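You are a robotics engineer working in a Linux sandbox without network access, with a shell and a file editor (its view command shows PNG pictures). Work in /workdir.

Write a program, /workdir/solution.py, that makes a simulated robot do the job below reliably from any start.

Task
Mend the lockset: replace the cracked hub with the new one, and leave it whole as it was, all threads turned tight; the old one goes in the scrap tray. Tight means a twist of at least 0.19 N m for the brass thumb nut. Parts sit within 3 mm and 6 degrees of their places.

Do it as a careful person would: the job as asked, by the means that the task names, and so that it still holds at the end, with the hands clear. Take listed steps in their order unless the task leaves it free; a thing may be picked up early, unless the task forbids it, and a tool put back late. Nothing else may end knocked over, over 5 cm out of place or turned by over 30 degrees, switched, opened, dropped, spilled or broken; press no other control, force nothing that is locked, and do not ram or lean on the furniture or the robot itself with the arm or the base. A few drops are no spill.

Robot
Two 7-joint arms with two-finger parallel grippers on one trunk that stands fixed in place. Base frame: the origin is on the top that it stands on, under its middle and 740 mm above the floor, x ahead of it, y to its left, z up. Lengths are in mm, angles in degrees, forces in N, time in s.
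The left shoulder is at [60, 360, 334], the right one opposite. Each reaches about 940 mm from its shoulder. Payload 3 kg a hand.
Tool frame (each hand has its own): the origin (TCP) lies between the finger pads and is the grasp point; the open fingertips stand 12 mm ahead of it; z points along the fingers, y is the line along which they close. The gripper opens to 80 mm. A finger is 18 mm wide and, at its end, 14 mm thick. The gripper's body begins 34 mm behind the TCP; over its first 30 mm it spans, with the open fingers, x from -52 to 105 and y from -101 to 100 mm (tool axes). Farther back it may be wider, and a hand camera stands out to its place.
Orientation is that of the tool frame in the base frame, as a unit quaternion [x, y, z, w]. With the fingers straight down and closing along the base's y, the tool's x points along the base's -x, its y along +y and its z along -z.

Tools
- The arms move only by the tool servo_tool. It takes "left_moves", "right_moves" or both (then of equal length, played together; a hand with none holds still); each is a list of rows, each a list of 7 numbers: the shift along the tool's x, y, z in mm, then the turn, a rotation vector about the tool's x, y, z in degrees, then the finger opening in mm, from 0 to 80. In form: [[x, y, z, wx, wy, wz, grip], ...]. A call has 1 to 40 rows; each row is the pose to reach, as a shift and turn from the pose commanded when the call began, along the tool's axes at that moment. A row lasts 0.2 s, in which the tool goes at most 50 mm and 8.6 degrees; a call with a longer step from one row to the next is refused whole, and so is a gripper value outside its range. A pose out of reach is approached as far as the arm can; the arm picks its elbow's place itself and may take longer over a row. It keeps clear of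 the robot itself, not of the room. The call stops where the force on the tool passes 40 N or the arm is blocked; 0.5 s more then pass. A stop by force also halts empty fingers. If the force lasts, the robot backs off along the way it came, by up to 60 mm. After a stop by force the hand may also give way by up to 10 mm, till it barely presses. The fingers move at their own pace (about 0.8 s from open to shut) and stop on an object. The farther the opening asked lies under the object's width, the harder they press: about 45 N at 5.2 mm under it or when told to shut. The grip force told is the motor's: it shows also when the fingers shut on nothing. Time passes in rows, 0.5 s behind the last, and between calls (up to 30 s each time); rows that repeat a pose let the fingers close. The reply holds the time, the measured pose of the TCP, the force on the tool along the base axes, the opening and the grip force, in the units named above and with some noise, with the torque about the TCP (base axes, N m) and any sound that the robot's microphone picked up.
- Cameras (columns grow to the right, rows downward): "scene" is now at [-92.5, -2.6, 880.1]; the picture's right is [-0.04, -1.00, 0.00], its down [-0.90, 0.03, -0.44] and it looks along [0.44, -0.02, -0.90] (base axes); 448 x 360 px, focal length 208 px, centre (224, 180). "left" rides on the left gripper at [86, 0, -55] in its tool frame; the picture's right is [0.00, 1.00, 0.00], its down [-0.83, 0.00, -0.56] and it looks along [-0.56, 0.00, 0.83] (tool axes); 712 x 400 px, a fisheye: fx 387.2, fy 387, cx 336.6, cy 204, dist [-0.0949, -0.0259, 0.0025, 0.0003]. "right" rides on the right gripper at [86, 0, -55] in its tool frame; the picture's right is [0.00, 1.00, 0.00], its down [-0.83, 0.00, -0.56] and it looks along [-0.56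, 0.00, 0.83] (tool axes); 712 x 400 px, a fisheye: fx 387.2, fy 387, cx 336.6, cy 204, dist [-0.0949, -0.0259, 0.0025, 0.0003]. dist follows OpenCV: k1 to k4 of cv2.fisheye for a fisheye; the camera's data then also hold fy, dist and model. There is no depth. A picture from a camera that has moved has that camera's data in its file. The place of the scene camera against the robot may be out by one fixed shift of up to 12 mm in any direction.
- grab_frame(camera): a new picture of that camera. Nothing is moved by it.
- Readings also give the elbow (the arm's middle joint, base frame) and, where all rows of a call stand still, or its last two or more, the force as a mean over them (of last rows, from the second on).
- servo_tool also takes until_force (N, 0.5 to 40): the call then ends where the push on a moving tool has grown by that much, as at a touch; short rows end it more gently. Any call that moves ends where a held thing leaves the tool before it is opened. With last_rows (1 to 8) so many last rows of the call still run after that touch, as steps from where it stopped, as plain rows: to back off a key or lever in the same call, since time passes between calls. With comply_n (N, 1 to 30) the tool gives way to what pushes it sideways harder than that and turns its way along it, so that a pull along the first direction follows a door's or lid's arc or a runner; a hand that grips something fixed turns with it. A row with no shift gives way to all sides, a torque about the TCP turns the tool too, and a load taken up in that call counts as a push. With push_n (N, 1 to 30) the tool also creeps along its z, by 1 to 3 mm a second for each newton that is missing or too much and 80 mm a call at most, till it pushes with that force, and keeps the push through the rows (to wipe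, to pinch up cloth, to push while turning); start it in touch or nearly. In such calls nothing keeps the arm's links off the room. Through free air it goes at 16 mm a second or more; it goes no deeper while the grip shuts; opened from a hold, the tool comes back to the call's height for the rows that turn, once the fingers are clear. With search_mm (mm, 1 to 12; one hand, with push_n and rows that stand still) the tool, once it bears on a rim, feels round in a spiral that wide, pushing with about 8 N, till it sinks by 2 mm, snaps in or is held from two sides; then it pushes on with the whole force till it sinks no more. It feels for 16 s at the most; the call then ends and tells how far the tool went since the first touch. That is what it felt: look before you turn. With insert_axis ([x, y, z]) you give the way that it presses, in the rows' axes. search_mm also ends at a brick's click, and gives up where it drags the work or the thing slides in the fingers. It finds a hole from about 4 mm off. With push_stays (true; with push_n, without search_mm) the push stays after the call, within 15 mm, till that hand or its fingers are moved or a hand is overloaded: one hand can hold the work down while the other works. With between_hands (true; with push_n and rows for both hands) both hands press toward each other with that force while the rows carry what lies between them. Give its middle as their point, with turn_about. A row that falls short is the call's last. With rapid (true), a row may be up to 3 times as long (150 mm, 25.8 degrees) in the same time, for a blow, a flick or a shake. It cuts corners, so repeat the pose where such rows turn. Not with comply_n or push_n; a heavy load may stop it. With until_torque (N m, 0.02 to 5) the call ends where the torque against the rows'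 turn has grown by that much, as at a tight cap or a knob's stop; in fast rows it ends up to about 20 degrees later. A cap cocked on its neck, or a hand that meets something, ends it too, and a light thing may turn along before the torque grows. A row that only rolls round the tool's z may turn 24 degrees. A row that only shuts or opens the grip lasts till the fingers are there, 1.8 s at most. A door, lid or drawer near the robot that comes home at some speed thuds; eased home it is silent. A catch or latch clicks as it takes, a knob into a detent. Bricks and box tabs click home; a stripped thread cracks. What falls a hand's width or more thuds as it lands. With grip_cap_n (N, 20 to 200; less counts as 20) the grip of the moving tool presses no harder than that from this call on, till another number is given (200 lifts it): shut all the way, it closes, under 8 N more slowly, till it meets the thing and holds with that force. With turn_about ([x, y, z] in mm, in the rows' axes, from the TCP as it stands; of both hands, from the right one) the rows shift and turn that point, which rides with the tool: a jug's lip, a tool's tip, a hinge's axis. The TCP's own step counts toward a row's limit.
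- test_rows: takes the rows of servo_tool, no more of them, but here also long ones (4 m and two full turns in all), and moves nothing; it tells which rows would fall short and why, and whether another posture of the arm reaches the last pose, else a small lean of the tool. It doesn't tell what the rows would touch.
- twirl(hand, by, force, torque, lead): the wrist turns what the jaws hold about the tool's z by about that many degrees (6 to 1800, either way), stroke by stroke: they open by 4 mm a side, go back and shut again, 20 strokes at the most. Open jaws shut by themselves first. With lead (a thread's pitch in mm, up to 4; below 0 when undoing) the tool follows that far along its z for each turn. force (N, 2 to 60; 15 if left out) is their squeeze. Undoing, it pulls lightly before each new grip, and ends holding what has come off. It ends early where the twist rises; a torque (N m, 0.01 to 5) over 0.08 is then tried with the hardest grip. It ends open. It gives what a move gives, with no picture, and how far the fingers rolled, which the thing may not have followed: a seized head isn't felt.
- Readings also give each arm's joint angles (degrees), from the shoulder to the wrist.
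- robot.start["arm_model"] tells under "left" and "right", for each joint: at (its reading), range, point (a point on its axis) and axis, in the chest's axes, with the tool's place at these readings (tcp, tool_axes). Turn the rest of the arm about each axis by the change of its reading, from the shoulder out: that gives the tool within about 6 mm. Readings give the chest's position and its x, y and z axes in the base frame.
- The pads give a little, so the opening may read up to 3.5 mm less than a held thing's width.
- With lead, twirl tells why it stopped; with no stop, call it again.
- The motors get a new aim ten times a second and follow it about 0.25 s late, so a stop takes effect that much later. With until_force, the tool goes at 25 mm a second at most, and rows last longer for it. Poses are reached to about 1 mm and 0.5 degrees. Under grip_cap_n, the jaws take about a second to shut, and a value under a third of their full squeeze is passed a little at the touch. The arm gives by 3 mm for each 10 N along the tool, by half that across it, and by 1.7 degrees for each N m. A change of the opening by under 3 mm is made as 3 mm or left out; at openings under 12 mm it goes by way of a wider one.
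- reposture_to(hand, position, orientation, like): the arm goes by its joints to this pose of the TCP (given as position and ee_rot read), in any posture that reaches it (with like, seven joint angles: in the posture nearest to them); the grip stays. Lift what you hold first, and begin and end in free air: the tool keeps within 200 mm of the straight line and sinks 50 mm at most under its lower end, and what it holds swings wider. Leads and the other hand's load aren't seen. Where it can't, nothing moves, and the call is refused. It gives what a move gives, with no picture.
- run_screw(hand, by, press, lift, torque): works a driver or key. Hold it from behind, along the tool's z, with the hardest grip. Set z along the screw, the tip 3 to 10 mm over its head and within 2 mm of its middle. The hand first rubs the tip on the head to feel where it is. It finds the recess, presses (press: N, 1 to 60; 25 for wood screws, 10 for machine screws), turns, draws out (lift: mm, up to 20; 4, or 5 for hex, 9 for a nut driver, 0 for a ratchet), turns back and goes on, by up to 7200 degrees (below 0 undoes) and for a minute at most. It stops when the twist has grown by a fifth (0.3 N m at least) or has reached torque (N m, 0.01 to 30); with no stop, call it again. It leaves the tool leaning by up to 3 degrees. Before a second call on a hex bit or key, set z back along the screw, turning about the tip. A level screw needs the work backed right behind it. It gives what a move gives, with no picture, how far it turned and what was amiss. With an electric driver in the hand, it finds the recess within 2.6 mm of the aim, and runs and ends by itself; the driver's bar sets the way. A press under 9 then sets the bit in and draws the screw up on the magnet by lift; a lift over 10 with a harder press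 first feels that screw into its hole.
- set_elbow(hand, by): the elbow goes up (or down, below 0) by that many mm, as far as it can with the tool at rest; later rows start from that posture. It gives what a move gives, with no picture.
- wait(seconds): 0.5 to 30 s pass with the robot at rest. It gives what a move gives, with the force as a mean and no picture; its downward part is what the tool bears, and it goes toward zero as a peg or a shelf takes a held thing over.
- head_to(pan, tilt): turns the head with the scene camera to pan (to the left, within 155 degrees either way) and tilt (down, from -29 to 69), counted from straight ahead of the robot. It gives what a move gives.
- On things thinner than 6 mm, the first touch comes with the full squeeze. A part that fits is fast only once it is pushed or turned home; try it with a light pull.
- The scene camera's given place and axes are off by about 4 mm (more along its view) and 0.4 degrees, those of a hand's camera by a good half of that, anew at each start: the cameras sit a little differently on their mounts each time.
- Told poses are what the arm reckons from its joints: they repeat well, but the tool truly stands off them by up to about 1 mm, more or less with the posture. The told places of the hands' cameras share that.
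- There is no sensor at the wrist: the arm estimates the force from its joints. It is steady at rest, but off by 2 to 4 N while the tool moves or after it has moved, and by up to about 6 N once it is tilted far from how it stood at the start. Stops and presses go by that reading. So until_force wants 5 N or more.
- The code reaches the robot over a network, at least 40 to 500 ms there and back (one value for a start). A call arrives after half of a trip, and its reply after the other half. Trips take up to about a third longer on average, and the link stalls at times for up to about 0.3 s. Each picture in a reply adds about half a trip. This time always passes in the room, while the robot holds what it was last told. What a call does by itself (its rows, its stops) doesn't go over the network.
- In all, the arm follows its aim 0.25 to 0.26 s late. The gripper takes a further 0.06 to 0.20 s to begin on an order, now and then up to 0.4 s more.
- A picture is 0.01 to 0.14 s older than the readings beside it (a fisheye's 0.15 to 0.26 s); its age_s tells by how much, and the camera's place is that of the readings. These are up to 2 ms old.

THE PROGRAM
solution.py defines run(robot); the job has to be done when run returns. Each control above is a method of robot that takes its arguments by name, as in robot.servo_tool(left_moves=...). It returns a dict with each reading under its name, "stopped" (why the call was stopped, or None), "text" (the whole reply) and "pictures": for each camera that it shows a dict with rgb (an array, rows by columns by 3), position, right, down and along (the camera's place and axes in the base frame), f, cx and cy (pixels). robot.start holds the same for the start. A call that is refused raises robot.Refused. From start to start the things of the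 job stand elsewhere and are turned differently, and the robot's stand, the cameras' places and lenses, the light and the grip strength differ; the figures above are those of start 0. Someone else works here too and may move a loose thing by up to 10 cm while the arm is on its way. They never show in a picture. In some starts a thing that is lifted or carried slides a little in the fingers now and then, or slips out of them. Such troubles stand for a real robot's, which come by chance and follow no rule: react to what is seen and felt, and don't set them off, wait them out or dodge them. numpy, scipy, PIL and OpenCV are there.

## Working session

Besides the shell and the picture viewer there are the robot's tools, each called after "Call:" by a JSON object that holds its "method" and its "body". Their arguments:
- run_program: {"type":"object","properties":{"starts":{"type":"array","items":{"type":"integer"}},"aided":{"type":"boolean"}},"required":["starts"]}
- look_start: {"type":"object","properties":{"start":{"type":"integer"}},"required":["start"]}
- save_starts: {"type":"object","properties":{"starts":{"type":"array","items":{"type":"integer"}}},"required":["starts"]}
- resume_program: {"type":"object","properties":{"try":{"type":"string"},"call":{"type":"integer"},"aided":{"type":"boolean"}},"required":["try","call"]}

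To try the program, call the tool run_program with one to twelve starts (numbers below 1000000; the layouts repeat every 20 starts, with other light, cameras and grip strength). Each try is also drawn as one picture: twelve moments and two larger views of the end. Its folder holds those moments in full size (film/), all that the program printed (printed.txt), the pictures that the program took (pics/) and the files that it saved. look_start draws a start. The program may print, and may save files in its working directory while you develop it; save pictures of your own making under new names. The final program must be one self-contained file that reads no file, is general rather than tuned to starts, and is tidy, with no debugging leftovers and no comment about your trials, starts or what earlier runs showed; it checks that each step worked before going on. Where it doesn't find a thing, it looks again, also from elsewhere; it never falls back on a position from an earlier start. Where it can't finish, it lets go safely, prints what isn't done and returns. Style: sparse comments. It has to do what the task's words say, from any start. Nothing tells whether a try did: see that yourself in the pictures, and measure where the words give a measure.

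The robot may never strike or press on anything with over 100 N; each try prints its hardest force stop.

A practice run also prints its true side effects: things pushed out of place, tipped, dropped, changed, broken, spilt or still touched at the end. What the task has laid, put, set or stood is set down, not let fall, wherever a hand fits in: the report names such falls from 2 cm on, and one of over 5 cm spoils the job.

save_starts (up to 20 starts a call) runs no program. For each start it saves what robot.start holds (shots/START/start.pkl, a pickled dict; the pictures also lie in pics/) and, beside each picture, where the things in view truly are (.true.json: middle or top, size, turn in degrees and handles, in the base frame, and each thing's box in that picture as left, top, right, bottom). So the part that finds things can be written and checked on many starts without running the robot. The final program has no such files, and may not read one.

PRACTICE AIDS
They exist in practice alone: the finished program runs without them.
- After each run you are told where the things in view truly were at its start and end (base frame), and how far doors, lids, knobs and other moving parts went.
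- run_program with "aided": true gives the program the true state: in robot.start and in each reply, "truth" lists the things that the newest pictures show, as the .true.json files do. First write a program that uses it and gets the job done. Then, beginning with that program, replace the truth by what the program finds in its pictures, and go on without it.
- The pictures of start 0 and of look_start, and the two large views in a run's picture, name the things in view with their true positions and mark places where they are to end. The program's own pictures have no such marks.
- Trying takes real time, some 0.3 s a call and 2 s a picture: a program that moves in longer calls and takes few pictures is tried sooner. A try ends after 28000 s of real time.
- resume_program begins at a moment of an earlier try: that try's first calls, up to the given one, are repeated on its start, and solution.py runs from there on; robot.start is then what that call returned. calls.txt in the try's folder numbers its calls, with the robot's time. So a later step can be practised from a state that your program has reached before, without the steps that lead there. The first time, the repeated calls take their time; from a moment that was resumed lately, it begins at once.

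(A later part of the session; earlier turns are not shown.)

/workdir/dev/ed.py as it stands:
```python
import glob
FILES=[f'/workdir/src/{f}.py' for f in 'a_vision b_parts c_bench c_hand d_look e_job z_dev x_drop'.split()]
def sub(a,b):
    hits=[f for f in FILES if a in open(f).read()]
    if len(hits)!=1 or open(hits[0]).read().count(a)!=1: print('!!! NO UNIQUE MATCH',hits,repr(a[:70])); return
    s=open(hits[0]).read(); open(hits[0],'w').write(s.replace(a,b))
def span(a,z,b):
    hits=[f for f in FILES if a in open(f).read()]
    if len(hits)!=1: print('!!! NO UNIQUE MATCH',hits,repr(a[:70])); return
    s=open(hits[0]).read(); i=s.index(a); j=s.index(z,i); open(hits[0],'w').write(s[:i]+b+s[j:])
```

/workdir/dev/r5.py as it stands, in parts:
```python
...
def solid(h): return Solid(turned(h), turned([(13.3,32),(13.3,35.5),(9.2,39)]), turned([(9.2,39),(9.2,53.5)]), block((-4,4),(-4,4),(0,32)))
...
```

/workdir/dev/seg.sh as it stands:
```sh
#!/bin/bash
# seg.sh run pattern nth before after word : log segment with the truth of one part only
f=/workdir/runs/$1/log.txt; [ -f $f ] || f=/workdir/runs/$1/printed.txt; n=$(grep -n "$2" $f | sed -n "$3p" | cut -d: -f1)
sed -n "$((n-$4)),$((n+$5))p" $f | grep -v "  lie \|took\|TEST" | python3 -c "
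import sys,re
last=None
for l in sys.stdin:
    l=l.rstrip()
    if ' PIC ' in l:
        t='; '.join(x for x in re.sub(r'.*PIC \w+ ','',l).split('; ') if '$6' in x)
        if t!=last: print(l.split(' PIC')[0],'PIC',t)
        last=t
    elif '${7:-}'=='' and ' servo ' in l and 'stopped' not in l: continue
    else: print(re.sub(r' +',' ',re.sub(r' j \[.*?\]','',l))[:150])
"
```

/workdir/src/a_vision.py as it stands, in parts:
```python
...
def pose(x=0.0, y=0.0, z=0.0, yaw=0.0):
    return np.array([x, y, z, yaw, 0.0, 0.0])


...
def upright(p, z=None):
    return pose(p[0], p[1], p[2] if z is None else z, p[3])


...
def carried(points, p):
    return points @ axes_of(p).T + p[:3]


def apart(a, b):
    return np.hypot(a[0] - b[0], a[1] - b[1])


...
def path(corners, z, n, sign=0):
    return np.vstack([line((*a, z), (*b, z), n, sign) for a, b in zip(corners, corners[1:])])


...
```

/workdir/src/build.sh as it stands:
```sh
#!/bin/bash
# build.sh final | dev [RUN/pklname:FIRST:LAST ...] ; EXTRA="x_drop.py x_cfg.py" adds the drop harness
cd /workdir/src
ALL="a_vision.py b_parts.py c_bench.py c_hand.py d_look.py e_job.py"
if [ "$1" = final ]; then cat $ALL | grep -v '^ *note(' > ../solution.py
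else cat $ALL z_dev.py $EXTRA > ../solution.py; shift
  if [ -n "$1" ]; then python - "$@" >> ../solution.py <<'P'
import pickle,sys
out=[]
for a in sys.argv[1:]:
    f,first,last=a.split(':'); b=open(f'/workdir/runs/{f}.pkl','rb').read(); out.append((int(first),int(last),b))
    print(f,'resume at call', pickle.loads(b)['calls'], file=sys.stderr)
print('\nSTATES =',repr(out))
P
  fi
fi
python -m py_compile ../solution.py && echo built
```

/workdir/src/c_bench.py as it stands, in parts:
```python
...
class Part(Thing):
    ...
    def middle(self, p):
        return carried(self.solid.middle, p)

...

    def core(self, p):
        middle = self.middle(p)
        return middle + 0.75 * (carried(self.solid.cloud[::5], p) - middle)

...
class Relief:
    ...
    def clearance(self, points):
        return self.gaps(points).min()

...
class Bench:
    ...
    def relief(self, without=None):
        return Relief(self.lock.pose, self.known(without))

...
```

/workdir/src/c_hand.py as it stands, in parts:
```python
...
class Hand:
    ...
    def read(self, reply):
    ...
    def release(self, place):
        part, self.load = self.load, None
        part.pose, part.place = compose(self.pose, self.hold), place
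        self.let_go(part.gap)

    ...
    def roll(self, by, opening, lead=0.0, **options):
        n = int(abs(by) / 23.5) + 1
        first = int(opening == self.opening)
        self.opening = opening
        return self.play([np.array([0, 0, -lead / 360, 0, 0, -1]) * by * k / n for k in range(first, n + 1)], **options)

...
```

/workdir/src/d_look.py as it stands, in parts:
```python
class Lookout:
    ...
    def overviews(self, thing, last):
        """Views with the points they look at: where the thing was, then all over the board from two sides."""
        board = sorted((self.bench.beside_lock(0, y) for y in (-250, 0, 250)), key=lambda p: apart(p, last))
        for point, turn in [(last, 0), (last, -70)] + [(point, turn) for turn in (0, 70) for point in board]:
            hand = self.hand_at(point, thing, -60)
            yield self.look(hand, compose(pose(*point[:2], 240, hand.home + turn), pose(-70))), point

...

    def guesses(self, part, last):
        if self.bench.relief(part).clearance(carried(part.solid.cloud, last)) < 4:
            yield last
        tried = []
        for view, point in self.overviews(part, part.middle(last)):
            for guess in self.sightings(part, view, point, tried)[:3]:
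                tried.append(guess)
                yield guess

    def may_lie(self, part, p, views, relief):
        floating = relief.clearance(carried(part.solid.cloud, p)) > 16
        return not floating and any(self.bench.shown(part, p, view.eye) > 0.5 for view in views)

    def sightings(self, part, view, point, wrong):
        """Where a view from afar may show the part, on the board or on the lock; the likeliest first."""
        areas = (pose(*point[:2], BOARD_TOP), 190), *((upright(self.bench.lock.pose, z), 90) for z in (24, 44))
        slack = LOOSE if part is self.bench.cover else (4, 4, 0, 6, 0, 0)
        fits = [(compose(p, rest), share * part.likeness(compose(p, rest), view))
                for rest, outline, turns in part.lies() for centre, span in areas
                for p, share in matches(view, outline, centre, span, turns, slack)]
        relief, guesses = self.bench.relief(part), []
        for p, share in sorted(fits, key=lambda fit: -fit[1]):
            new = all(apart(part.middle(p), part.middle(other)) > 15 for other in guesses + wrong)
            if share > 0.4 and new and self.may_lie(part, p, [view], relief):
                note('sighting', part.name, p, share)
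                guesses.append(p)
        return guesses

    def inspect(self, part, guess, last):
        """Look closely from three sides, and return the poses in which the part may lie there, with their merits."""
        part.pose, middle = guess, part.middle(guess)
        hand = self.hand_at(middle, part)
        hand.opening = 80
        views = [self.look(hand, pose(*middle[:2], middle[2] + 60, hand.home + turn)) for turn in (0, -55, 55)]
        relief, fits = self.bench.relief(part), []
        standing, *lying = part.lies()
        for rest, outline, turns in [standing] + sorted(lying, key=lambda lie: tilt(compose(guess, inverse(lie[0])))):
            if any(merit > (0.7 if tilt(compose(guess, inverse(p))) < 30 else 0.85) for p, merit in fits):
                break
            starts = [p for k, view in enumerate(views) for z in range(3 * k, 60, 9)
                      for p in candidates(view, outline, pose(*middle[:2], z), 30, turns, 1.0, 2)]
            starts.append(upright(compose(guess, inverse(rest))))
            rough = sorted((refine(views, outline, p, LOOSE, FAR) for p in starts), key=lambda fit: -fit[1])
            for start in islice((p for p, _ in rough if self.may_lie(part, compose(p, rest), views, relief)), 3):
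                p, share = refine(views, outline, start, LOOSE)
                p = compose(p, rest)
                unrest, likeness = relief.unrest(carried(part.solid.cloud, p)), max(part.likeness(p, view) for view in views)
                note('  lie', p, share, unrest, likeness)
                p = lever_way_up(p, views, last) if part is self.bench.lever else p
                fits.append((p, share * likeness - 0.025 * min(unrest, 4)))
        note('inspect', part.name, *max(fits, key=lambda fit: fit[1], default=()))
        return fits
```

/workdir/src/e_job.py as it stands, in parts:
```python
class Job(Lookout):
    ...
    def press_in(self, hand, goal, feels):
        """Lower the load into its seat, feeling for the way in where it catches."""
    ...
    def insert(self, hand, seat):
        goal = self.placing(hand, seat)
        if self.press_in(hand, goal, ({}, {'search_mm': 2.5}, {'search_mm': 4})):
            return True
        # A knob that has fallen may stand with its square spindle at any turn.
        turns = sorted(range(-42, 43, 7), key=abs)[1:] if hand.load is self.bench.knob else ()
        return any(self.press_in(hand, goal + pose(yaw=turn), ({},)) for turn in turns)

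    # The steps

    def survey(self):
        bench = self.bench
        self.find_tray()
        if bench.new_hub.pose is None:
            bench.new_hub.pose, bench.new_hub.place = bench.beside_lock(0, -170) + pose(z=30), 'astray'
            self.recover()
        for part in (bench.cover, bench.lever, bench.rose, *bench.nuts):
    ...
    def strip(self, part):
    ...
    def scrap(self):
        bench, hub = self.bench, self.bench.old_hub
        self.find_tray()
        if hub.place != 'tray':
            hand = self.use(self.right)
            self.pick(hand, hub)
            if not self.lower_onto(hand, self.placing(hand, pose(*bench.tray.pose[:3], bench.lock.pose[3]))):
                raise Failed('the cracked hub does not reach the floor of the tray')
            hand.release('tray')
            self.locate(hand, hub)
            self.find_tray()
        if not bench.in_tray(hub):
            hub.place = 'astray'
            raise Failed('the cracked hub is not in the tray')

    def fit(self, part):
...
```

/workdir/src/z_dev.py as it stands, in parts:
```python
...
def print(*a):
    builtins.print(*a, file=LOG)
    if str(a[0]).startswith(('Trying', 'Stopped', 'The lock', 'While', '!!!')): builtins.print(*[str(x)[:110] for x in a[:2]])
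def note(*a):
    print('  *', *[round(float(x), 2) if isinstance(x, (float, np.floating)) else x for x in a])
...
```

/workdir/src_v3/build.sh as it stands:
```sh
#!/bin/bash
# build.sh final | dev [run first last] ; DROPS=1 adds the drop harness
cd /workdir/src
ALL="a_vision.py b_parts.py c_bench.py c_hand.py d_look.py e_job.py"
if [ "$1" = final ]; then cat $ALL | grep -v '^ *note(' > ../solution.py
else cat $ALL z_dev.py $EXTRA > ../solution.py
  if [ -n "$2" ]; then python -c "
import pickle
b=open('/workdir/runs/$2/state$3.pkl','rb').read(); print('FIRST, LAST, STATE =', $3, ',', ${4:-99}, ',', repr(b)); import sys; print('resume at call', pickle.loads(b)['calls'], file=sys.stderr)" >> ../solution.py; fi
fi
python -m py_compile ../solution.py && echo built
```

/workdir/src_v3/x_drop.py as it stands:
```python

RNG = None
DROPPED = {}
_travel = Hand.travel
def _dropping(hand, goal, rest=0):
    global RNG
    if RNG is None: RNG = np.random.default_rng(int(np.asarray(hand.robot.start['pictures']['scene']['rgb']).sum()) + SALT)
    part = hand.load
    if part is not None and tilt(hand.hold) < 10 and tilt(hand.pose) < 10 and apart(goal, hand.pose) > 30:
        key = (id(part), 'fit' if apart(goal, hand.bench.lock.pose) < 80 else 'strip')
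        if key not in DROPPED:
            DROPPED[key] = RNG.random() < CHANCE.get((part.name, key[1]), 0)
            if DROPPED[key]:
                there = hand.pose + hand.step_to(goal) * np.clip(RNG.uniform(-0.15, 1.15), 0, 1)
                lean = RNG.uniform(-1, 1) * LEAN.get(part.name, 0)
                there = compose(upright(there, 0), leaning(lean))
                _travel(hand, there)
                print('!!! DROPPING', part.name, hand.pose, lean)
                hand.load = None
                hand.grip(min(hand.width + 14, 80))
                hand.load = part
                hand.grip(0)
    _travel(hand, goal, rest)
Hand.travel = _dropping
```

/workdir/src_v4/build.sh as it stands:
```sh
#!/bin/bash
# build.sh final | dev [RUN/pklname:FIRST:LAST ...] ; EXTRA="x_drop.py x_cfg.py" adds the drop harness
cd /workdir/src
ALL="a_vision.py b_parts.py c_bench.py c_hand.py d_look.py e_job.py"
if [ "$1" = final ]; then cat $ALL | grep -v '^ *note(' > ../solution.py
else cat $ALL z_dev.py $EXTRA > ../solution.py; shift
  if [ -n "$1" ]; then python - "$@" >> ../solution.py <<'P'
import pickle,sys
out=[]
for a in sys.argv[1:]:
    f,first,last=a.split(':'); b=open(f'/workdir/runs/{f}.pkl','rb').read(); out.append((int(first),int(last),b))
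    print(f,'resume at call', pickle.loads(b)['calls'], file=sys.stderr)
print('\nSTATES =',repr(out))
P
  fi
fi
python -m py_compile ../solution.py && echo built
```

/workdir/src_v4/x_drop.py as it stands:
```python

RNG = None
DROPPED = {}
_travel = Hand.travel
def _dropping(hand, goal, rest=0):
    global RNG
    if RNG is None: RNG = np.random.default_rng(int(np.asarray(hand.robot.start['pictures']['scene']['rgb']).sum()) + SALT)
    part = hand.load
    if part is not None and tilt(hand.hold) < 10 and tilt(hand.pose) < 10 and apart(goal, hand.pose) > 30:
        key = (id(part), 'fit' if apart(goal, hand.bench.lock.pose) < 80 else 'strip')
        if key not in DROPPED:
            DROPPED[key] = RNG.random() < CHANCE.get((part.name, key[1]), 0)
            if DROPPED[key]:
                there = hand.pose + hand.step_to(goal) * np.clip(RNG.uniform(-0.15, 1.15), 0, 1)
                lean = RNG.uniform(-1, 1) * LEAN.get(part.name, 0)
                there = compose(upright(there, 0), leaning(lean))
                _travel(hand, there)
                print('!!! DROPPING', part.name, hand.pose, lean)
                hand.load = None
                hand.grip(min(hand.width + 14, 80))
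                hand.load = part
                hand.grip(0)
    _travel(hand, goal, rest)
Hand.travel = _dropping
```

```bash
cd /workdir; for s in 41 38 33; do echo "### $s"; grep "PIC" runs/030_start$s/log.txt | python3 -c "
import sys,re
last=None
for l in sys.stdin:
    t='; '.join(x.strip() for x in re.sub(r'.*PIC \w+ ','',l).split('; ') if 'knob' in x)
    if t and t!=last: print(l.split(' PIC')[0],t,end=' | '); last=t
"; echo; done; echo; sed -n '/STEP 17/,$p' runs/030_start41/log.txt | grep -v PIC | sed 's/ j \[[^]]*\]//' | cut -c1-170;  sed -n '/STEP 17/,$p' runs/030_start38/log.txt | grep -v PIC | sed 's/ j \[[^]]*\]//' | cut -c1-170
```

```text
### 41
[2] knob [375, 38, 64] -90 0 | [29] knob [475, 369, 107] -92 1 | [36] knob [475, 369, 57] -93 0 | [509] knob [375, 38, 115] -92 1 | [518] knob [375, 38, 64] -95 0 | 
### 38
[2] knob [375, 88, 64] -90 0 | [30] knob [329, 312, 30] -9 70 | [73] knob [473, 420, 57] -32 0 | [165] knob [473, 421, 57] -32 0 | [489] knob [377, 88, 115] -62 1 | [525] knob [374, 88, 64] -84 0 | 
### 33
[2] knob [325, 138, 64] -90 0 | [27] knob [424, 470, 105] -90 0 | [34] knob [426, 469, 57] -90 0 | [381] knob [325, 138, 115] -89 0 | [390] knob [324, 139, 64] -89 0 | 

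=== STEP 17 fit ['knob'] after call 494
[495] 1298s r servo 2  [374.3  38.9 112.5  90.   -0.2   0. ] F [2.3, -0.4, 0.0] w 57.9 0.1  
[496] 1302s r servo 14  [ 479.4 -502.9  335.    29.8   -0.1    0.1] F [3.1, -1.3, -0.4] w 57.9 0.1  
[497] 1306s l servo 14  [373.4  39.7 134.5   0.1   0.1  -0.2] F [-0.2, 0.7, 0.6] w 75.6 0.0  
  * measure hub [375.99  36.77  16.     0.21   0.     0.  ] [ 2.53 -3.12  0.    0.29  0.    0.  ] 0.84
[499] 1310s l servo 10  [474.3 371.3 134.1  -0.8  -0.2   0.3] F [-0.5, 0.3, -0.7] w 75.6 0.0  
  * measure knob [475.63 367.84  16.    -0.37   0.     0.  ] [ 2.16 -2.92  0.    0.    0.    0.  ] 0.87
[501] 1311s l servo 1  [475.8 367.2 134.5  -0.2   0.2  -0.1] F [-0.2, 1.3, 0.1] w 75.6 0.0  
[502] 1312s l servo 1  [475.5 367.9 104.6  -0.1   0.1  -0. ] F [-0.8, -1.0, 0.5] w 75.6 0.1  
[503] 1313s l servo 1  [475.5 368.  101.9  -0.7  -0.3   0. ] F [-0.4, 0.5, 0.6] w 75.6 0.1  
[504] 1314s l servo 4 {'until_force': 10} [475.9 368.   85.1  -0.6  -0.3   0. ] F [-0.7, 0.1, 0.6] w 75.6 0.1  
[505] 1316s l servo 1  [475.9 368.   85.1  -0.7  -0.5   0. ] F [-1.5, 0.2, 3.4] w 52.8 44.9  
[506] 1318s l servo 7 {'until_force': 20} [475.7 367.5 117.2  -0.6  -0.3   0. ] F [-1.1, -0.2, -2.4] w 52.8 45.9  
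[507] 1319s l servo 1  [475.9 367.4 138.6  -0.6  -0.3   0. ] F [1.0, 0.2, -2.1] w 52.8 46.3  
[508] 1323s l servo 16  [376.2  36.9 143.5   0.   -0.   -0.1] F [0.6, 0.7, -2.8] w 52.8 45.9  
  * hold knob [ 0.38 -0.66  0.    0.    0.    0.  ] 0.58 [ 4.32 -0.37 -5.9   0.    0.    1.42] 0.7 2.62
[510] 1324s l servo 1  [376.3  36.4 130.2   0.5   0.1   0.5] F [-1.3, 0.1, -1.7] w 52.5 45.8  
[511] 1325s l servo 1  [375.7  38.  127.1   0.6   0.   -0.1] F [-0.7, -0.8, -2.3] w 52.5 44.9  
[512] 1326s l servo 1  [375.4  38.3 127.8   0.   -0.   -0.1] F [-1.1, -1.2, -2.6] w 52.5 45.2  
[513] 1327s l servo 1  [376.4  36.3 126.2   0.   -0.   -0.1] F [-0.1, -0.1, -1.7] w 52.5 45.2  
[514] 1329s l servo 8 {'until_force': 11} [376.2  37.3  92.5   0.   -0.   -0.1] F [-1.4, 1.0, -0.8] w 52.5 45.1 stopped in row 8 (left hand): the force on the tool change
  * insert knob [ 0.33 -0.14 -0.1  -0.21 -0.   -0.11]
  * insert knob [ 0.33 -0.14 -0.1  -0.21 -0.   -0.11]
  * insert knob [ 0.33 -0.14 -0.1  -0.21 -0.   -0.11]
[515] 1330s l servo 1  [376.4  37.1  92.5   0.   -0.   -0.1] F [-1.1, 0.9, 1.5] w 75.6 0.0  
[516] 1332s l servo 2  [376.5  36.8 134.6   0.   -0.   -0.1] F [0.5, 1.0, -1.4] w 75.6 0.0  
[517] 1333s l servo 3  [376.5  36.5 135.    0.5  -0.    0. ] F [0.3, 1.0, -0.2] w 75.6 0.0  
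  * measure knob [375.53  36.62  23.5    0.21   0.     0.  ] [-0.46 -0.15  0.    0.    0.    0.  ] 0.9
The lock is mended.
[519] 1338s l servo 12  [480.9 503.5 335.5  -0.   -0.1   0.1] F [-0.1, -1.0, 0.4] w 75.6 0.1  
[520] 1339s r servo 1  [ 480.2 -505.3  335.1   29.8   -0.1    0.1] F [2.6, -1.3, -1.5] w 57.9 0.0  
=== STEP 17 fit ['knob'] after call 474
[475] 1019s r servo 2  [374.8  89.  113.3  90.2  -0.2  -0.1] F [1.7, -1.3, 0.1] w 57.6 0.1  
[476] 1024s r servo 15  [ 480.9 -503.1  331.6   30.1    0.2    0.1] F [1.5, -1.8, -0.5] w 57.6 0.0  
[477] 1028s l servo 13  [374.   88.7 133.7   0.2   0.1   0.3] F [-0.3, 1.4, -0.7] w 80.0 0.1  
  * measure hub [375.59  86.85  16.     0.65   0.     0.  ] [ 1.61 -2.13  0.    0.6   0.    0.  ] 0.95
[479] 1031s l servo 10  [471.4 419.8 134.5  31.8  -0.1  -0.1] F [-1.6, 0.6, -0.3] w 76.2 0.0  
  * measure knob [473.92 419.54  16.   -58.31  -0.     0.  ] [ 2.32 -0.09  0.    0.    0.    0.  ] 0.96
[481] 1033s l servo 1  [474.  419.1 135.8  31.8  -0.1  -0.1] F [-2.1, 1.2, -0.2] w 76.2 0.1  
[482] 1034s l servo 1  [474.2 419.6 104.5  31.2   0.    0.4] F [-1.7, 0.0, 0.9] w 76.2 0.1  
[483] 1035s l servo 1  [473.7 419.5 101.3  31.8  -0.1  -0.1] F [-1.4, -0.2, 0.5] w 76.2 0.1  
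[484] 1037s l servo 4 {'until_force': 10} [473.3 419.4  84.4  31.8  -0.1  -0.1] F [-0.8, 0.9, 2.1] w 76.2 0.0  
[485] 1039s l servo 1  [473.2 419.4  84.5  31.8  -0.1  -0.1] F [-0.9, 1.1, 2.4] w 52.2 45.2  
[486] 1041s l servo 7 {'until_force': 20} [473.3 420.  117.2  31.8  -0.1  -0.1] F [-1.3, -0.3, -4.7] w 52.2 45.1  
[487] 1042s l servo 1  [473.2 419.  137.5  31.7  -0.1  -0.1] F [-1.0, 1.1, -4.0] w 52.2 45.2  
[488] 1046s l servo 16  [377.   86.8 142.3   1.3   0.1   0.2] F [-0.6, 1.7, -3.4] w 52.2 44.5  
  * hold knob [ 1.11 -1.06  0.    0.    0.    0.  ] 0.61 [ 0.18 -1.07  1.15  0.    0.    0.13] 0.65 4.53
[490] 1048s l servo 1  [373.7  87.7 129.7   0.3   0.   -0.3] F [-0.3, 0.2, -2.2] w 52.2 45.1  
[491] 1049s l servo 1  [373.9  88.5 126.9   0.8   0.1   0.2] F [-0.7, 0.2, -2.0] w 52.2 44.6  
[492] 1050s l servo 1  [373.3  88.1 126.5   0.3   0.   -0.3] F [-1.3, 0.9, -2.0] w 52.2 45.4  
[493] 1051s l servo 1  [374.   87.7 126.1   1.    0.1   0.5] F [-1.8, -0.1, -1.7] w 52.2 44.5  
[494] 1053s l servo 9 {'until_force': 11} [374.6  87.4 119.9   1.    0.2   0.3] F [-1.1, 0.0, 0.0] w 52.2 45.1 stopped in row 4 (left hand): the force on the tool changed
  * insert knob [ 0.83 -0.49 27.9   0.38  0.23  0.35]
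[495] 1055s l servo 6 {'push_n': 12} [374.8  87.  119.8   0.9   0.2   0.2] F [-1.6, 1.7, 9.2] w 52.2 44.7  
  * insert knob [ 1.03 -0.89 27.8   0.27  0.23  0.23]
[496] 1072s l servo 6 {'push_n': 12, 'search_mm': 2.5} [375.4  86.3 119.7  -0.2   0.1   0.3] F [0.1, 1.6, 5.5] w 52.2 45.1  
  * insert knob [ 1.63 -1.59 27.7  -0.88  0.12  0.34]
[497] 1089s l servo 6 {'push_n': 12, 'search_mm': 4} [373.1  84.3 119.6   0.9   0.5  -0.2] F [2.8, 4.8, 4.2] w 52.2 45.1  
[498] 1090s l servo 1  [372.   87.  124.4  -6.2  -0.4   0.4] F [-1.0, 0.9, -4.1] w 52.2 44.3  
[499] 1091s l servo 1  [374.2  87.6 127.2  -6.1   0.    0.2] F [-1.8, 0.6, -3.1] w 52.2 44.8  
[500] 1092s l servo 1  [373.9  87.6 124.9  -6.7  -0.   -0.2] F [-1.6, 0.4, -1.7] w 52.2 44.5  
[501] 1094s l servo 8 {'until_force': 11} [374.2  87.8 119.4  -6.7  -0.4  -0.3] F [-0.4, -1.2, -1.0] w 52.2 45.2 stopped in row 4 (left hand): the force on the tool chang
  * insert knob [ 0.43 -0.09 27.4  -0.3  -0.36 -0.32]
[502] 1096s l servo 6 {'push_n': 12} [374.9  86.6 119.   -6.8  -0.5  -0.3] F [-1.9, -1.3, 10.9] w 52.2 44.8  
[503] 1097s l servo 2  [373.1  89.3 123.1   7.7   0.4   0.3] F [0.1, 0.0, -3.7] w 52.2 44.7  
[504] 1098s l servo 1  [373.4  88.1 126.6   7.6  -0.2  -0.1] F [0.0, 0.6, -3.7] w 52.2 45.2  
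[505] 1099s l servo 1  [373.2  87.9 125.9   7.6  -0.2  -0.1] F [0.2, 0.2, -2.9] w 52.2 45.4  
[506] 1100s l servo 8 {'until_force': 11} [374.1  86.8 119.9   7.6  -0.2  -0.1] F [-0.2, -0.4, -1.9] w 52.2 44.8 stopped in row 3 (left hand): the force on the tool chang
  * insert knob [ 0.33 -1.09 27.9  -0.08 -0.22 -0.13]
[507] 1102s l servo 6 {'push_n': 12} [375.2  86.4 119.6   7.5   0.2  -0.1] F [0.3, -0.6, 9.4] w 52.2 44.9  
[508] 1104s l servo 3  [372.3  88.9 122.9 -13.1   0.    0.3] F [-0.4, 1.7, -2.7] w 52.2 45.2  
[509] 1105s l servo 1  [374.1  87.7 126.1 -13.   -0.   -0.2] F [-0.9, 2.3, -2.9] w 52.2 44.5  
[510] 1106s l servo 1  [373.7  87.9 125.3 -13.6  -0.   -0.2] F [-0.5, 1.0, -2.2] w 52.2 45.0  
[511] 1107s l servo 8 {'until_force': 11} [374.   87.6 118.8 -13.7  -0.1  -0.2] F [-1.5, -0.9, -1.1] w 52.2 44.5 stopped in row 4 (left hand): the force on the tool chang
  * insert knob [ 0.23 -0.29 26.8  -0.32 -0.14 -0.21]
[512] 1109s l servo 6 {'push_n': 12} [374.6  86.7 118.7 -13.7  -0.4  -0.1] F [-1.0, -1.1, 9.6] w 52.2 44.8  
[513] 1111s l servo 4  [372.2  89.4 123.5  14.4   0.2   0.1] F [-0.8, 1.0, -3.0] w 52.2 44.8  
[514] 1112s l servo 1  [374.5  87.4 126.2  14.8   0.2   0.1] F [-0.8, 1.4, -3.1] w 52.2 45.3  
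[515] 1113s l servo 1  [373.5  88.9 125.5  14.8  -0.3  -0.2] F [-0.2, 0.2, -2.0] w 52.2 44.5  
[516] 1114s l servo 8 {'until_force': 11} [373.5  88.9 121.8  14.8  -0.3  -0.2] F [-0.2, -0.5, -2.9] w 52.2 44.4 stopped in row 3 (left hand): the force on the tool chang
  * insert knob [-0.27  1.01 29.8   0.17 -0.33 -0.16]
[517] 1116s l servo 6 {'push_n': 12} [373.9  88.  121.6  14.8   0.   -0.1] F [-1.6, 2.1, 7.1] w 52.2 44.9  
[518] 1118s l servo 5  [373.   88.9 123.7 -20.   -0.1   0. ] F [-1.1, -1.3, -2.5] w 52.2 44.7  
[519] 1119s l servo 1  [374.3  87.6 126.5 -20.6  -0.2   0. ] F [-0.8, 1.2, -2.0] w 52.2 44.9  
[520] 1120s l servo 1  [373.3  87.7 125.  -20.7   0.5  -0.1] F [0.2, 2.1, -1.9] w 52.2 44.6  
[521] 1123s l servo 8 {'until_force': 11} [373.7  86.6  91.5 -20.7  -0.3  -0.4] F [-0.2, -0.3, 0.7] w 52.2 44.7 stopped in row 8 (left hand): the force on the tool change
  * insert knob [-0.07 -1.29 -0.5  -0.38 -0.31 -0.41]
[522] 1124s l servo 1  [373.   87.5  91.7 -20.7   0.3  -0.1] F [0.7, -0.8, 1.0] w 76.2 0.1  
[523] 1126s l servo 2  [372.9  87.3 135.  -20.7   0.3  -0.1] F [-1.2, 0.6, -2.4] w 76.2 0.1  
[524] 1128s l servo 5  [376.1  87.4 134.9   0.8  -0.2   0.1] F [-0.9, 0.9, -0.6] w 76.2 0.0  
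  * measure knob [374.69  86.55  23.5    0.65   0.     0.  ] [-0.89 -0.3   0.    0.    0.    0.  ] 0.9
The lock is mended.
[526] 1132s l servo 11  [478.1 503.6 336.    0.3   0.1  -0.2] F [-0.9, 0.3, -1.2] w 76.2 0.0  
[527] 1133s r servo 1  [ 479.8 -504.   334.7   30.1    0.2    0.1] F [2.5, -1.3, -0.9] w 57.6 0.0  
```

```bash
cd /workdir; cat > dev/k1.py <<'E'
import re,glob,os
for d in sorted(glob.glob('/workdir/runs/0[123]*')):
    f=d+'/log.txt' if os.path.exists(d+'/log.txt') else d+'/printed.txt'
    if not os.path.exists(f): continue
    hand=None; out=[]; last=None
    for l in open(f):
        m=re.match(r'\[(\d+)\] \d+s l \w+ .*?\[\s*([-\d. ]+)\] j .* w ([\d.]+) ([\d.]+)',l)
        if m: hand=([float(v) for v in m[2].split()],float(m[3]),float(m[4]))
        m=re.match(r'\[(\d+)\] PIC left.*knob \[(.*?)\] (-?\d+) (\d+)',l)
        if m and hand and int(m[4])<5:
            hub=re.findall(r'hub \[(\d+), (-?\d+), 35\] (-?\d+)',l)
            if hand[2]>20: t=f'HELD rel {(float(m[3])-hand[0][3]+45)%90-45:.0f} w {hand[1]}'
            else: t=f'z{m[2].split()[-1]}:{m[3]}'
            if t!=last: out.append(t); last=t
            hubs=[h[2] for h in hub]
    if len(out)>1: print(d[-11:],' | '.join(out),hubs)
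E
python dev/k1.py
```

```text
017_start14 z64:-90 | HELD rel -0 w 52.8 | z57:-95 ['88']
017_start16 z64:-90 | z57:-95 | z57:-62 | HELD rel -2 w 52.7 | z64:-91 ['-91', '-90']
017_start17 z64:-90 | HELD rel -0 w 52.6 | z57:-89 ['-90']
017_start18 z64:-90 | HELD rel -0 w 52.6 | z57:-88 ['90']
017_start20 z64:-90 | HELD rel -0 w 52.6 | z57:-90 ['-89', '-89']
017_start21 z64:-90 | HELD rel 0 w 52.9 | z57:-90 ['-89']
030_start32 z64:-90 | HELD rel 1 w 52.8 | z57:-89 | HELD rel 0 w 52.8 | z64:-90 ['91', '-90']
030_start33 z64:-90 | HELD rel -0 w 52.8 | z57:-90 | HELD rel 1 w 52.8 | z64:-89 ['91', '-90']
030_start34 z64:-90 | HELD rel 0 w 52.8 | z57:-90 | HELD rel 0 w 52.8 | z64:-90 ['90', '-89']
030_start35 z64:-90 | HELD rel 0 w 52.8 | z57:-90 | HELD rel 0 w 52.8 | z64:-89 ['91', '-90']
030_start36 z64:-90 | HELD rel 0 w 52.8 | z57:-90 | HELD rel 0 w 52.8 | z64:-90 ['-90', '-90']
030_start37 z64:-90 | HELD rel 0 w 52.8 | z57:-90 | HELD rel 0 w 52.8 | z64:-90 ['-90', '-91']
030_start38 z64:-90 | z57:-32 | HELD rel 27 w 52.2 | z64:-84 ['92', '-89']
030_start39 z64:-90 | HELD rel -0 w 52.6 | z57:-90 | HELD rel -1 w 52.8 | z64:-90 ['-90', '-90']
030_start40 z64:-90 | HELD rel 0 w 52.8 | z57:-90 | HELD rel 0 w 52.8 | z64:-91 ['-90', '-90']
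030_start41 z64:-90 | HELD rel -2 w 52.8 | z57:-93 | HELD rel -2 w 52.8 | z64:-95 ['89', '-90']
```

```bash
cd /workdir; cat > dev/e1.py <<'E'
exec(open('/workdir/dev/ed.py').read())
span("        # A knob that has fallen may stand","    # The steps",'''        # A knob that has fallen may stand with its square spindle at any turn; it goes in a little before it is square.
        for turn in sorted(range(-42, 43, 7), key=abs)[1:] if hand.load is self.bench.knob else ():
            if self.press_in(hand, goal + pose(yaw=turn), ({},)):
                hand.roll(3 * np.sign(turn), 0)
                return True
        return False

''')
sub("""            hand.release('tray')
""","""            hand.release('tray')
            hub.pose = upright(hub.pose, bench.tray.pose[2])
""")
E
python dev/e1.py; echo 36; dev/seg.sh 030_start36 "Trying" 1 12 45 nut | cut -c1-130; echo 38;  dev/seg.sh 030_start38 "Trying" 2 6 150 lever | cut -c1-130
```

```text
36
[284] PIC nut [430, 193, 19] -47 0; nut [362, 58, 50] -91 0
 * measure stud [290.57 180.67 43. -0.33 0. 0. ] [ 0.21 -1.1 0. 0. 0. 0. ] 0.94
[286] PIC nut [439, 109, 19] -28 0; nut [362, 58, 50] -91 0
 * measure nut [432.48 181.03 12. -0.55 -0. 0. ] [ 1.94 -11.04 0. 0. 0. 0. ] 0.0
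 * measure nut [439.56 184.09 12. -0.55 -0. 0. ] [ 9.02 -7.99 0. 0. 0. 0. ] 0.0
 * measure nut [426.54 183.07 12. -0.55 -0. 0. ] [-4. -9. 0. 0. 0. 0.] 0.0
Trying again: the nut is not where it was.
 * inspect nut [402.07 171.45 19.03 -84.64 0.12 -45.76] 0.06
 * sighting nut [440.49 115.92 15.72 -2.34 29.98 -1.22] 0.77
 * sighting nut [ 325.3 246.32 24. -167.61 -87.9 -19.31] 0.54
 * sighting nut [ 333.82 127.42 52.39 -169.8 -59.05 -10.63] 0.52
 * sighting nut [ 334.69 81.4 62.12 -126.81 -89.87 -120.1 ] 0.5
 * sighting nut [ 345.27 209.5 47.72 -120.47 -15.21 -25.86] 0.47
38
[245] 542s r servo 2 [470. 132.7 84.7 90.1 0. -0.2] F [1.4, -2.4, 0.0] w 0.0 31.4 stopped in row 2 (right hand): the held thing le
Trying again: the lever slipped out of the fingers.
[249] PIC lever [470, 133, 18] -83 0
 * sighting lever [467.27 157.33 12. 6.51 -0. 0. ] 0.98
 * sighting lever [435.38 131.07 24. -0.04 -0. 0. ] 0.64
 * sighting lever [ 433.12 95.37 28.91 -179.81 0.15 -45. ] 0.46
 * sighting lever [ 473.63 82.05 33.26 -175.88 -21.94 -1.58] 0.43
 * inspect lever [467.7 157.98 11.11 6.55 -0.88 -1.08] 0.84
 * measure lock [375. 120.65 -0. 0.22 -0. 0. ] [-0.04 -0.44 0. 0.16 0. 0. ] 0.8
 * measure lever [467.1 158.14 12. 6.87 0. 0. ] [-0.45 0.33 0. 0.15 0. 0. ] 0.64
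Trying again: the fingers did not get at the lever.
[268] PIC lever [523, 66, 18] -75 0
 * inspect lever [ 515.51 90.59 11.02 -118.37 -0.83 2.3 ] 0.35
 * sighting lever [515.75 90.19 12. 15.46 -0. 0. ] 0.99
 * sighting lever [434.24 134.62 14.6 3.38 -21.96 -1.3 ] 0.72
 * sighting lever [ 435.74 70.68 24. -179.68 -0. 0. ] 0.5
 * sighting lever [ 437.91 143.01 30.94 -165.55 22.46 -87.15] 0.41
 * inspect lever [515.95 90.5 10.92 14.91 -1.13 -0.38] 0.84
 * fetch right [522.47 65.99 25. 14.91 0. 0. ] 65 80
 * down [471.05 121.17 26.36 60.22 -0.07 0.04] board
[296] 661s r servo 22 {'until_force': 9} [472.5 121.9 33.3 59.8 -0.1 0.1] F [1.8, -1.7, 1.0] w 64.0 44.7 stopped in row 13 (right 
 * touch [ 1.45 0.73 6.94 -0.38 0.01 0.06]
[300] PIC lever [472, 122, 18] -30 0
 * inspect lever [450.36 135.51 10.85 59.59 1. -1.75] 0.91
 * measure lock [374.34 120.87 -0. 0.21 -0. 0. ] [-0.66 0.22 0. -0.01 0. 0. ] 0.88
 * measure lever [449.9 134.85 12. 60.04 -0. 0. ] [ 0.2 -0.87 0. 0.45 0. 0. ] 0.71
[317] PIC lever [356, 111, 80] -89 3
 * hold lever [-0.6 0.04 0. -0.31 0. 0. ] 0.57 [ 3.53 0.41 -2.37 -0.61 0. -4.69] 0.87 6.18
[322] 705s r servo 5 {'until_force': 11} [355.9 124.8 41.2 90.8 -0.4 -0.2] F [1.2, -2.0, -0.1] w 13.1 45.5 stopped in row 5 (right
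 * insert lever [ 0.47 -0.01 0.3 0.29 -0.4 -0.25]
 * insert lever [ 0.47 -0.01 0.3 0.29 -0.4 -0.25]
 * insert lever [ 0.47 -0.01 0.3 0.29 -0.4 -0.25]
[326] PIC lever [356, 112, 32] -89 0
 * measure lever [355.48 136.21 26. 0.55 -0. 0. ] [ 0.19 -0.19 0. 0.33 0. 0. ] 0.8
=== STEP 11 fit ['cover'] after call 326
 * measure lock [373.95 120.98 -0. 0.05 -0. 0. ] [-0.39 0.11 0. -0.16 0. 0. ] 0.73
 * measure cover [250.27 120.72 12. -0.06 -0. 0. ] [ 0.85 -1.06 0. -0.08 0. 0. ] 0.91
[339] PIC 
```

```bash
cd /workdir; echo 41; dev/seg.sh 030_start41 "Trying" 1 3 40 lever | cut -c1-130; grep -n "STEP\|inspect \(new\|lever\|crack\)" runs/030_start41/log.txt | cut -c1-120 | head -40; grep -c . runs/030_start41/log.txt; grep -h "inspect new hub" runs/030*/log.txt
```

```text
41
 * down [470.68 83.32 26.6 89.86 0. 0. ] board
[214] 714s r servo 2 [355.9 74.4 85.1 90.2 -0. 0.2] F [1.4, -1.0, -1.2] w 0.0 35.5 stopped in row 2 (right hand): the held thing l
Trying again: the lever slipped out of the fingers.
[218] PIC lever [355, 64, 39] -90 13
 * sighting lever [354.98 97.68 33.26 -0.96 22. -0.37] 0.97
 * sighting lever [373.98 109.87 14.6 -0.16 -22. 0.06] 0.64
 * sighting lever [ 354.85 22.23 45.26 -179.35 -22. -0.25] 0.62
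 * sighting lever [ 421.97 16.69 46.6 -174.35 21.89 2.17] 0.47
 * sighting lever [373.28 89.6 46.6 -0.63 -22. 0.24] 0.46
 * sighting lever [ 409.59 4.21 46.6 -172.85 21.83 2.74] 0.4
 * inspect lever [354.97 90.86 38.19 -0.19 11.61 -0.4 ] 0.82
 * fetch right [354.89 76.2 46.71 89.78 7.5 -0.03] 13.3 18.3
 * down [470.68 82.81 23.24 89.86 -4.11 0.01] board
[235] 754s r servo 23 {'until_force': 9} [471. 83.4 24.8 89.8 -4.4 0. ] F [2.2, -1.4, 0.4] w 13.2 46.2 stopped in row 17 (right ha
 * touch [ 0.32 0.59 1.56 -0.1 -0.27 -0. ]
[239] PIC lever [472, 70, 18] -90 0
1:=== STEP 0 find_lock [] after call 0
23:=== STEP 1 strip ['knob'] after call 14
48:=== STEP 2 survey [] after call 33
109:  * inspect new hub [348.7  181.41  11.88  96.46   0.23   0.35] 0.22
138:  * inspect new hub [394.92  86.14  52.67 -87.85  -0.92 -91.8 ] 0.29
167:  * inspect new hub [ 341.45  133.97   53.22  170.98 -146.57   16.04] 0.28
205:  * inspect new hub [375.52  65.6   45.32  39.71  16.65  18.5 ] 0.26
234:  * inspect new hub [ 353.93  146.28   32.53 -171.53  -87.92   -1.19] 0.24
263:  * inspect new hub [ 427.05 -243.09   25.35 -135.6   -53.78  -47.12] 0.32
300:  * inspect new hub [357.74  49.29  55.23 -78.47  -0.68  -3.22] 0.25
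329:  * inspect new hub [ 374.3  -166.68   31.41   36.38   66.42   56.87] 0.23
358:  * inspect new hub [385.06 -10.71  34.64 178.2  -67.05   0.26] 0.29
375:  * inspect new hub [345.25 214.54  12.01  94.14  -0.01   0.36] 0.78
377:=== STEP 3 strip ['rose'] after call 114
397:=== STEP 4 strip ['nut'] after call 130
432:=== STEP 5 strip ['nut'] after call 161
467:=== STEP 6 strip ['cover'] after call 192
484:=== STEP 7 strip ['lever'] after call 205
516:  * inspect lever [354.97  90.86  38.19  -0.19  11.61  -0.4 ] 0.82
543:  * inspect lever [470.59  96.09  11.17   0.07  -1.22   2.16] 0.8
545:=== STEP 8 scrap [] after call 243
598:  * inspect cracked hub [ 373.3  -225.2    16.42   -0.05    1.01    0.1 ] 0.64
643:  * inspect cracked hub [438.47 214.19  12.67  -0.17   0.54  -0.35] 0.7
670:=== STEP 9 fit ['new hub'] after call 307
703:=== STEP 10 fit ['lever'] after call 332
731:=== STEP 11 fit ['cover'] after call 352
759:=== STEP 12 fit ['nut'] after call 372
789:=== STEP 13 tighten ['nut'] after call 394
822:=== STEP 14 fit ['nut'] after call 424
850:=== STEP 15 tighten ['nut'] after call 444
883:=== STEP 16 fit ['rose'] after call 474
911:=== STEP 17 fit ['knob'] after call 494
945
  * inspect new hub [296.93 -13.4   11.85 -80.96  -0.25   0.31] 0.81
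  * inspect new hub [216.88  27.34  11.89  11.42  -0.43   0.33] 0.74
  * inspect new hub [389.11 -90.8   12.32  34.39  -0.07  -0.16] 0.68
  * inspect new hub [333.57  -0.11  12.23 137.42  -0.32   0.29] 0.8
  * inspect new hub [284.54   3.29  12.37  -5.25  -0.12   0.26] 0.79
  * inspect new hub [291.92   5.26  12.18 -28.37  -0.01   0.22] 0.81
  * inspect new hub [337.5  -61.99  11.83 160.76  -0.14   0.43] 0.82
  * inspect new hub [341.24  -9.34  12.65 -92.85  -0.12   0.07] 0.69
  * inspect new hub [225.66  23.04  12.23 -85.26  -0.15   0.14] 0.78
  * inspect new hub [348.7  181.41  11.88  96.46   0.23   0.35] 0.22
  * inspect new hub [394.92  86.14  52.67 -87.85  -0.92 -91.8 ] 0.29
  * inspect new hub [ 341.45  133.97   53.22  170.98 -146.57   16.04] 0.28
  * inspect new hub [375.52  65.6   45.32  39.71  16.65  18.5 ] 0.26
  * inspect new hub [ 353.93  146.28   32.53 -171.53  -87.92   -1.19] 0.24
  * inspect new hub [ 427.05 -243.09   25.35 -135.6   -53.78  -47.12] 0.32
  * inspect new hub [357.74  49.29  55.23 -78.47  -0.68  -3.22] 0.25
  * inspect new hub [ 374.3  -166.68   31.41   36.38   66.42   56.87] 0.23
  * inspect new hub [385.06 -10.71  34.64 178.2  -67.05   0.26] 0.29
  * inspect new hub [345.25 214.54  12.01  94.14  -0.01   0.36] 0.78
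```

```bash
cd /workdir; for s in 32 33 34 35 36 37 38 39 40; do grep -m2 "sighting new hub" runs/030_start$s/log.txt | awk '{printf "%s ", $NF}'; echo -n "| "; done; echo; sed -n 48,376p runs/030_start41/log.txt | grep "sighting\|inspect new" | cut -c1-100 | awk '/inspect/{print; n=0; next} {if (n++<4) print}'
```

```text
0.89 0.68 | 0.97 0.7 | 0.74 0.52 | 0.83 0.67 | 0.89 0.51 | 0.93 0.7 | 0.88 0.52 | 0.67 0.53 | 0.89 0.7 | 
  * sighting new hub [350.54 154.32  44.   108.08  -0.     0.  ] 0.73
  * sighting new hub [394.51  86.32  53.32 -87.48   3.96 -89.91] 0.64
  * sighting new hub [ 354.42  139.1    81.57  -88.81    3.12 -149.97] 0.56
  * sighting new hub [398.4   39.14  53.32 -97.25 -11.35 -89.28] 0.5
  * inspect new hub [348.7  181.41  11.88  96.46   0.23   0.35] 0.22
  * inspect new hub [394.92  86.14  52.67 -87.85  -0.92 -91.8 ] 0.29
  * inspect new hub [ 341.45  133.97   53.22  170.98 -146.57   16.04] 0.28
  * sighting new hub [366.22  60.28  44.   -25.31  -0.     0.  ] 0.57
  * sighting new hub [326.74 152.13  82.16  79.44  32.8  175.97] 0.54
  * sighting new hub [ 402.83 -204.83   49.57  130.26  -96.95  114.46] 0.46
  * sighting new hub [ 437.38 -225.59   20.07 -117.93  -28.1   -53.01] 0.43
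  * inspect new hub [375.52  65.6   45.32  39.71  16.65  18.5 ] 0.26
  * inspect new hub [ 353.93  146.28   32.53 -171.53  -87.92   -1.19] 0.24
  * inspect new hub [ 427.05 -243.09   25.35 -135.6   -53.78  -47.12] 0.32
  * sighting new hub [401.04  21.05  53.32 -86.33   5.75 -89.82] 0.61
  * sighting new hub [ 369.55 -170.68   16.66   39.16   23.26   18.94] 0.49
  * sighting new hub [413.7   -8.11  62.16 116.8  -80.71 159.77] 0.49
  * sighting new hub [388.32  85.81  52.07  -7.62  59.47  -7.96] 0.46
  * inspect new hub [357.74  49.29  55.23 -78.47  -0.68  -3.22] 0.25
  * inspect new hub [ 374.3  -166.68   31.41   36.38   66.42   56.87] 0.23
  * inspect new hub [385.06 -10.71  34.64 178.2  -67.05   0.26] 0.29
  * sighting new hub [345.96 215.35  12.   -87.98  -0.     0.  ] 0.9
  * sighting new hub [349.7  186.99  50.16  85.96  12.62 178.55] 0.47
  * sighting new hub [377.25  53.7   71.07 -45.52  84.09 -85.61] 0.44
  * sighting new hub [372.87  78.69  39.07  37.97  94.6   73.83] 0.42
  * inspect new hub [345.25 214.54  12.01  94.14  -0.01   0.36] 0.78
```

```bash
cd /workdir; cat > dev/e1.py <<'E'
exec(open('/workdir/dev/ed.py').read())
span("    def guesses(self, part, last):","    def may_lie",'''    def guesses(self, part, last):
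        """What to look at closely: the part's last place, then the clear sightings, then the doubtful ones."""
        if self.bench.relief(part).clearance(carried(part.solid.cloud, last)) < 4:
            yield last
        tried, doubtful = [], []
        for view, point in self.overviews(part, part.middle(last)):
            for guess, share in self.sightings(part, view, point, tried)[:3]:
                if share < 0.65:
                    doubtful.append((guess, share))
                else:
                    tried.append(guess)
                    yield guess
        for guess, _ in sorted(doubtful, key=lambda fit: -fit[1]):
            if part.elsewhere(guess, tried):
                tried.append(guess)
                yield guess

''')
span("        relief, guesses = self.bench.relief(part), []","    def inspect",'''        relief, kept = self.bench.relief(part), []
        for p, share in sorted(fits, key=lambda fit: -fit[1]):
            if share > 0.4 and part.elsewhere(p, wrong + [other for other, _ in kept]) and self.may_lie(part, p, [view], relief):
                note('sighting', part.name, p, share)
                kept.append((p, share))
        return kept

''')
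sub('''    def core(self, p):''','''    def elsewhere(self, p, others):
        return all(apart(self.middle(p), self.middle(other)) > 15 for other in others)

    def core(self, p):''')
E
python dev/e1.py; grep -n "sightings(" dev/*.py | head; cat > src/x_cfg.py <<'E'
SALT = 3
CHANCE = {(n, p): 0.17 for n in ('knob', 'rose', 'nut', 'cover', 'lever', 'cracked hub', 'new hub') for p in ('strip', 'fit')}
LEAN = {'nut': 40, 'rose': 20, 'lever': 20, 'cracked hub': 15, 'new hub': 15, 'cover': 8, 'knob': 8}
E
sed -n '/^def _dropping/,$p' src/x_drop.py | head -5; EXTRA="x_drop.py x_cfg.py" src/build.sh dev
```

```text
dev/e1.py:8:            for guess, share in self.sightings(part, view, point, tried)[:3]:
dev/f28.py:11:    g=job.sightings(r,v,pose(*at),[])
dev/f29.py:13:print(job.sightings(c,v,c.pose,[]))
def _dropping(hand, goal, rest=0):
    global RNG
    if RNG is None: RNG = np.random.default_rng(int(np.asarray(hand.robot.start['pictures']['scene']['rgb']).sum()) + SALT)
    part = hand.load
    if part is not None and tilt(hand.hold) < 10 and tilt(hand.pose) < 10 and apart(goal, hand.pose) > 30:
built
```

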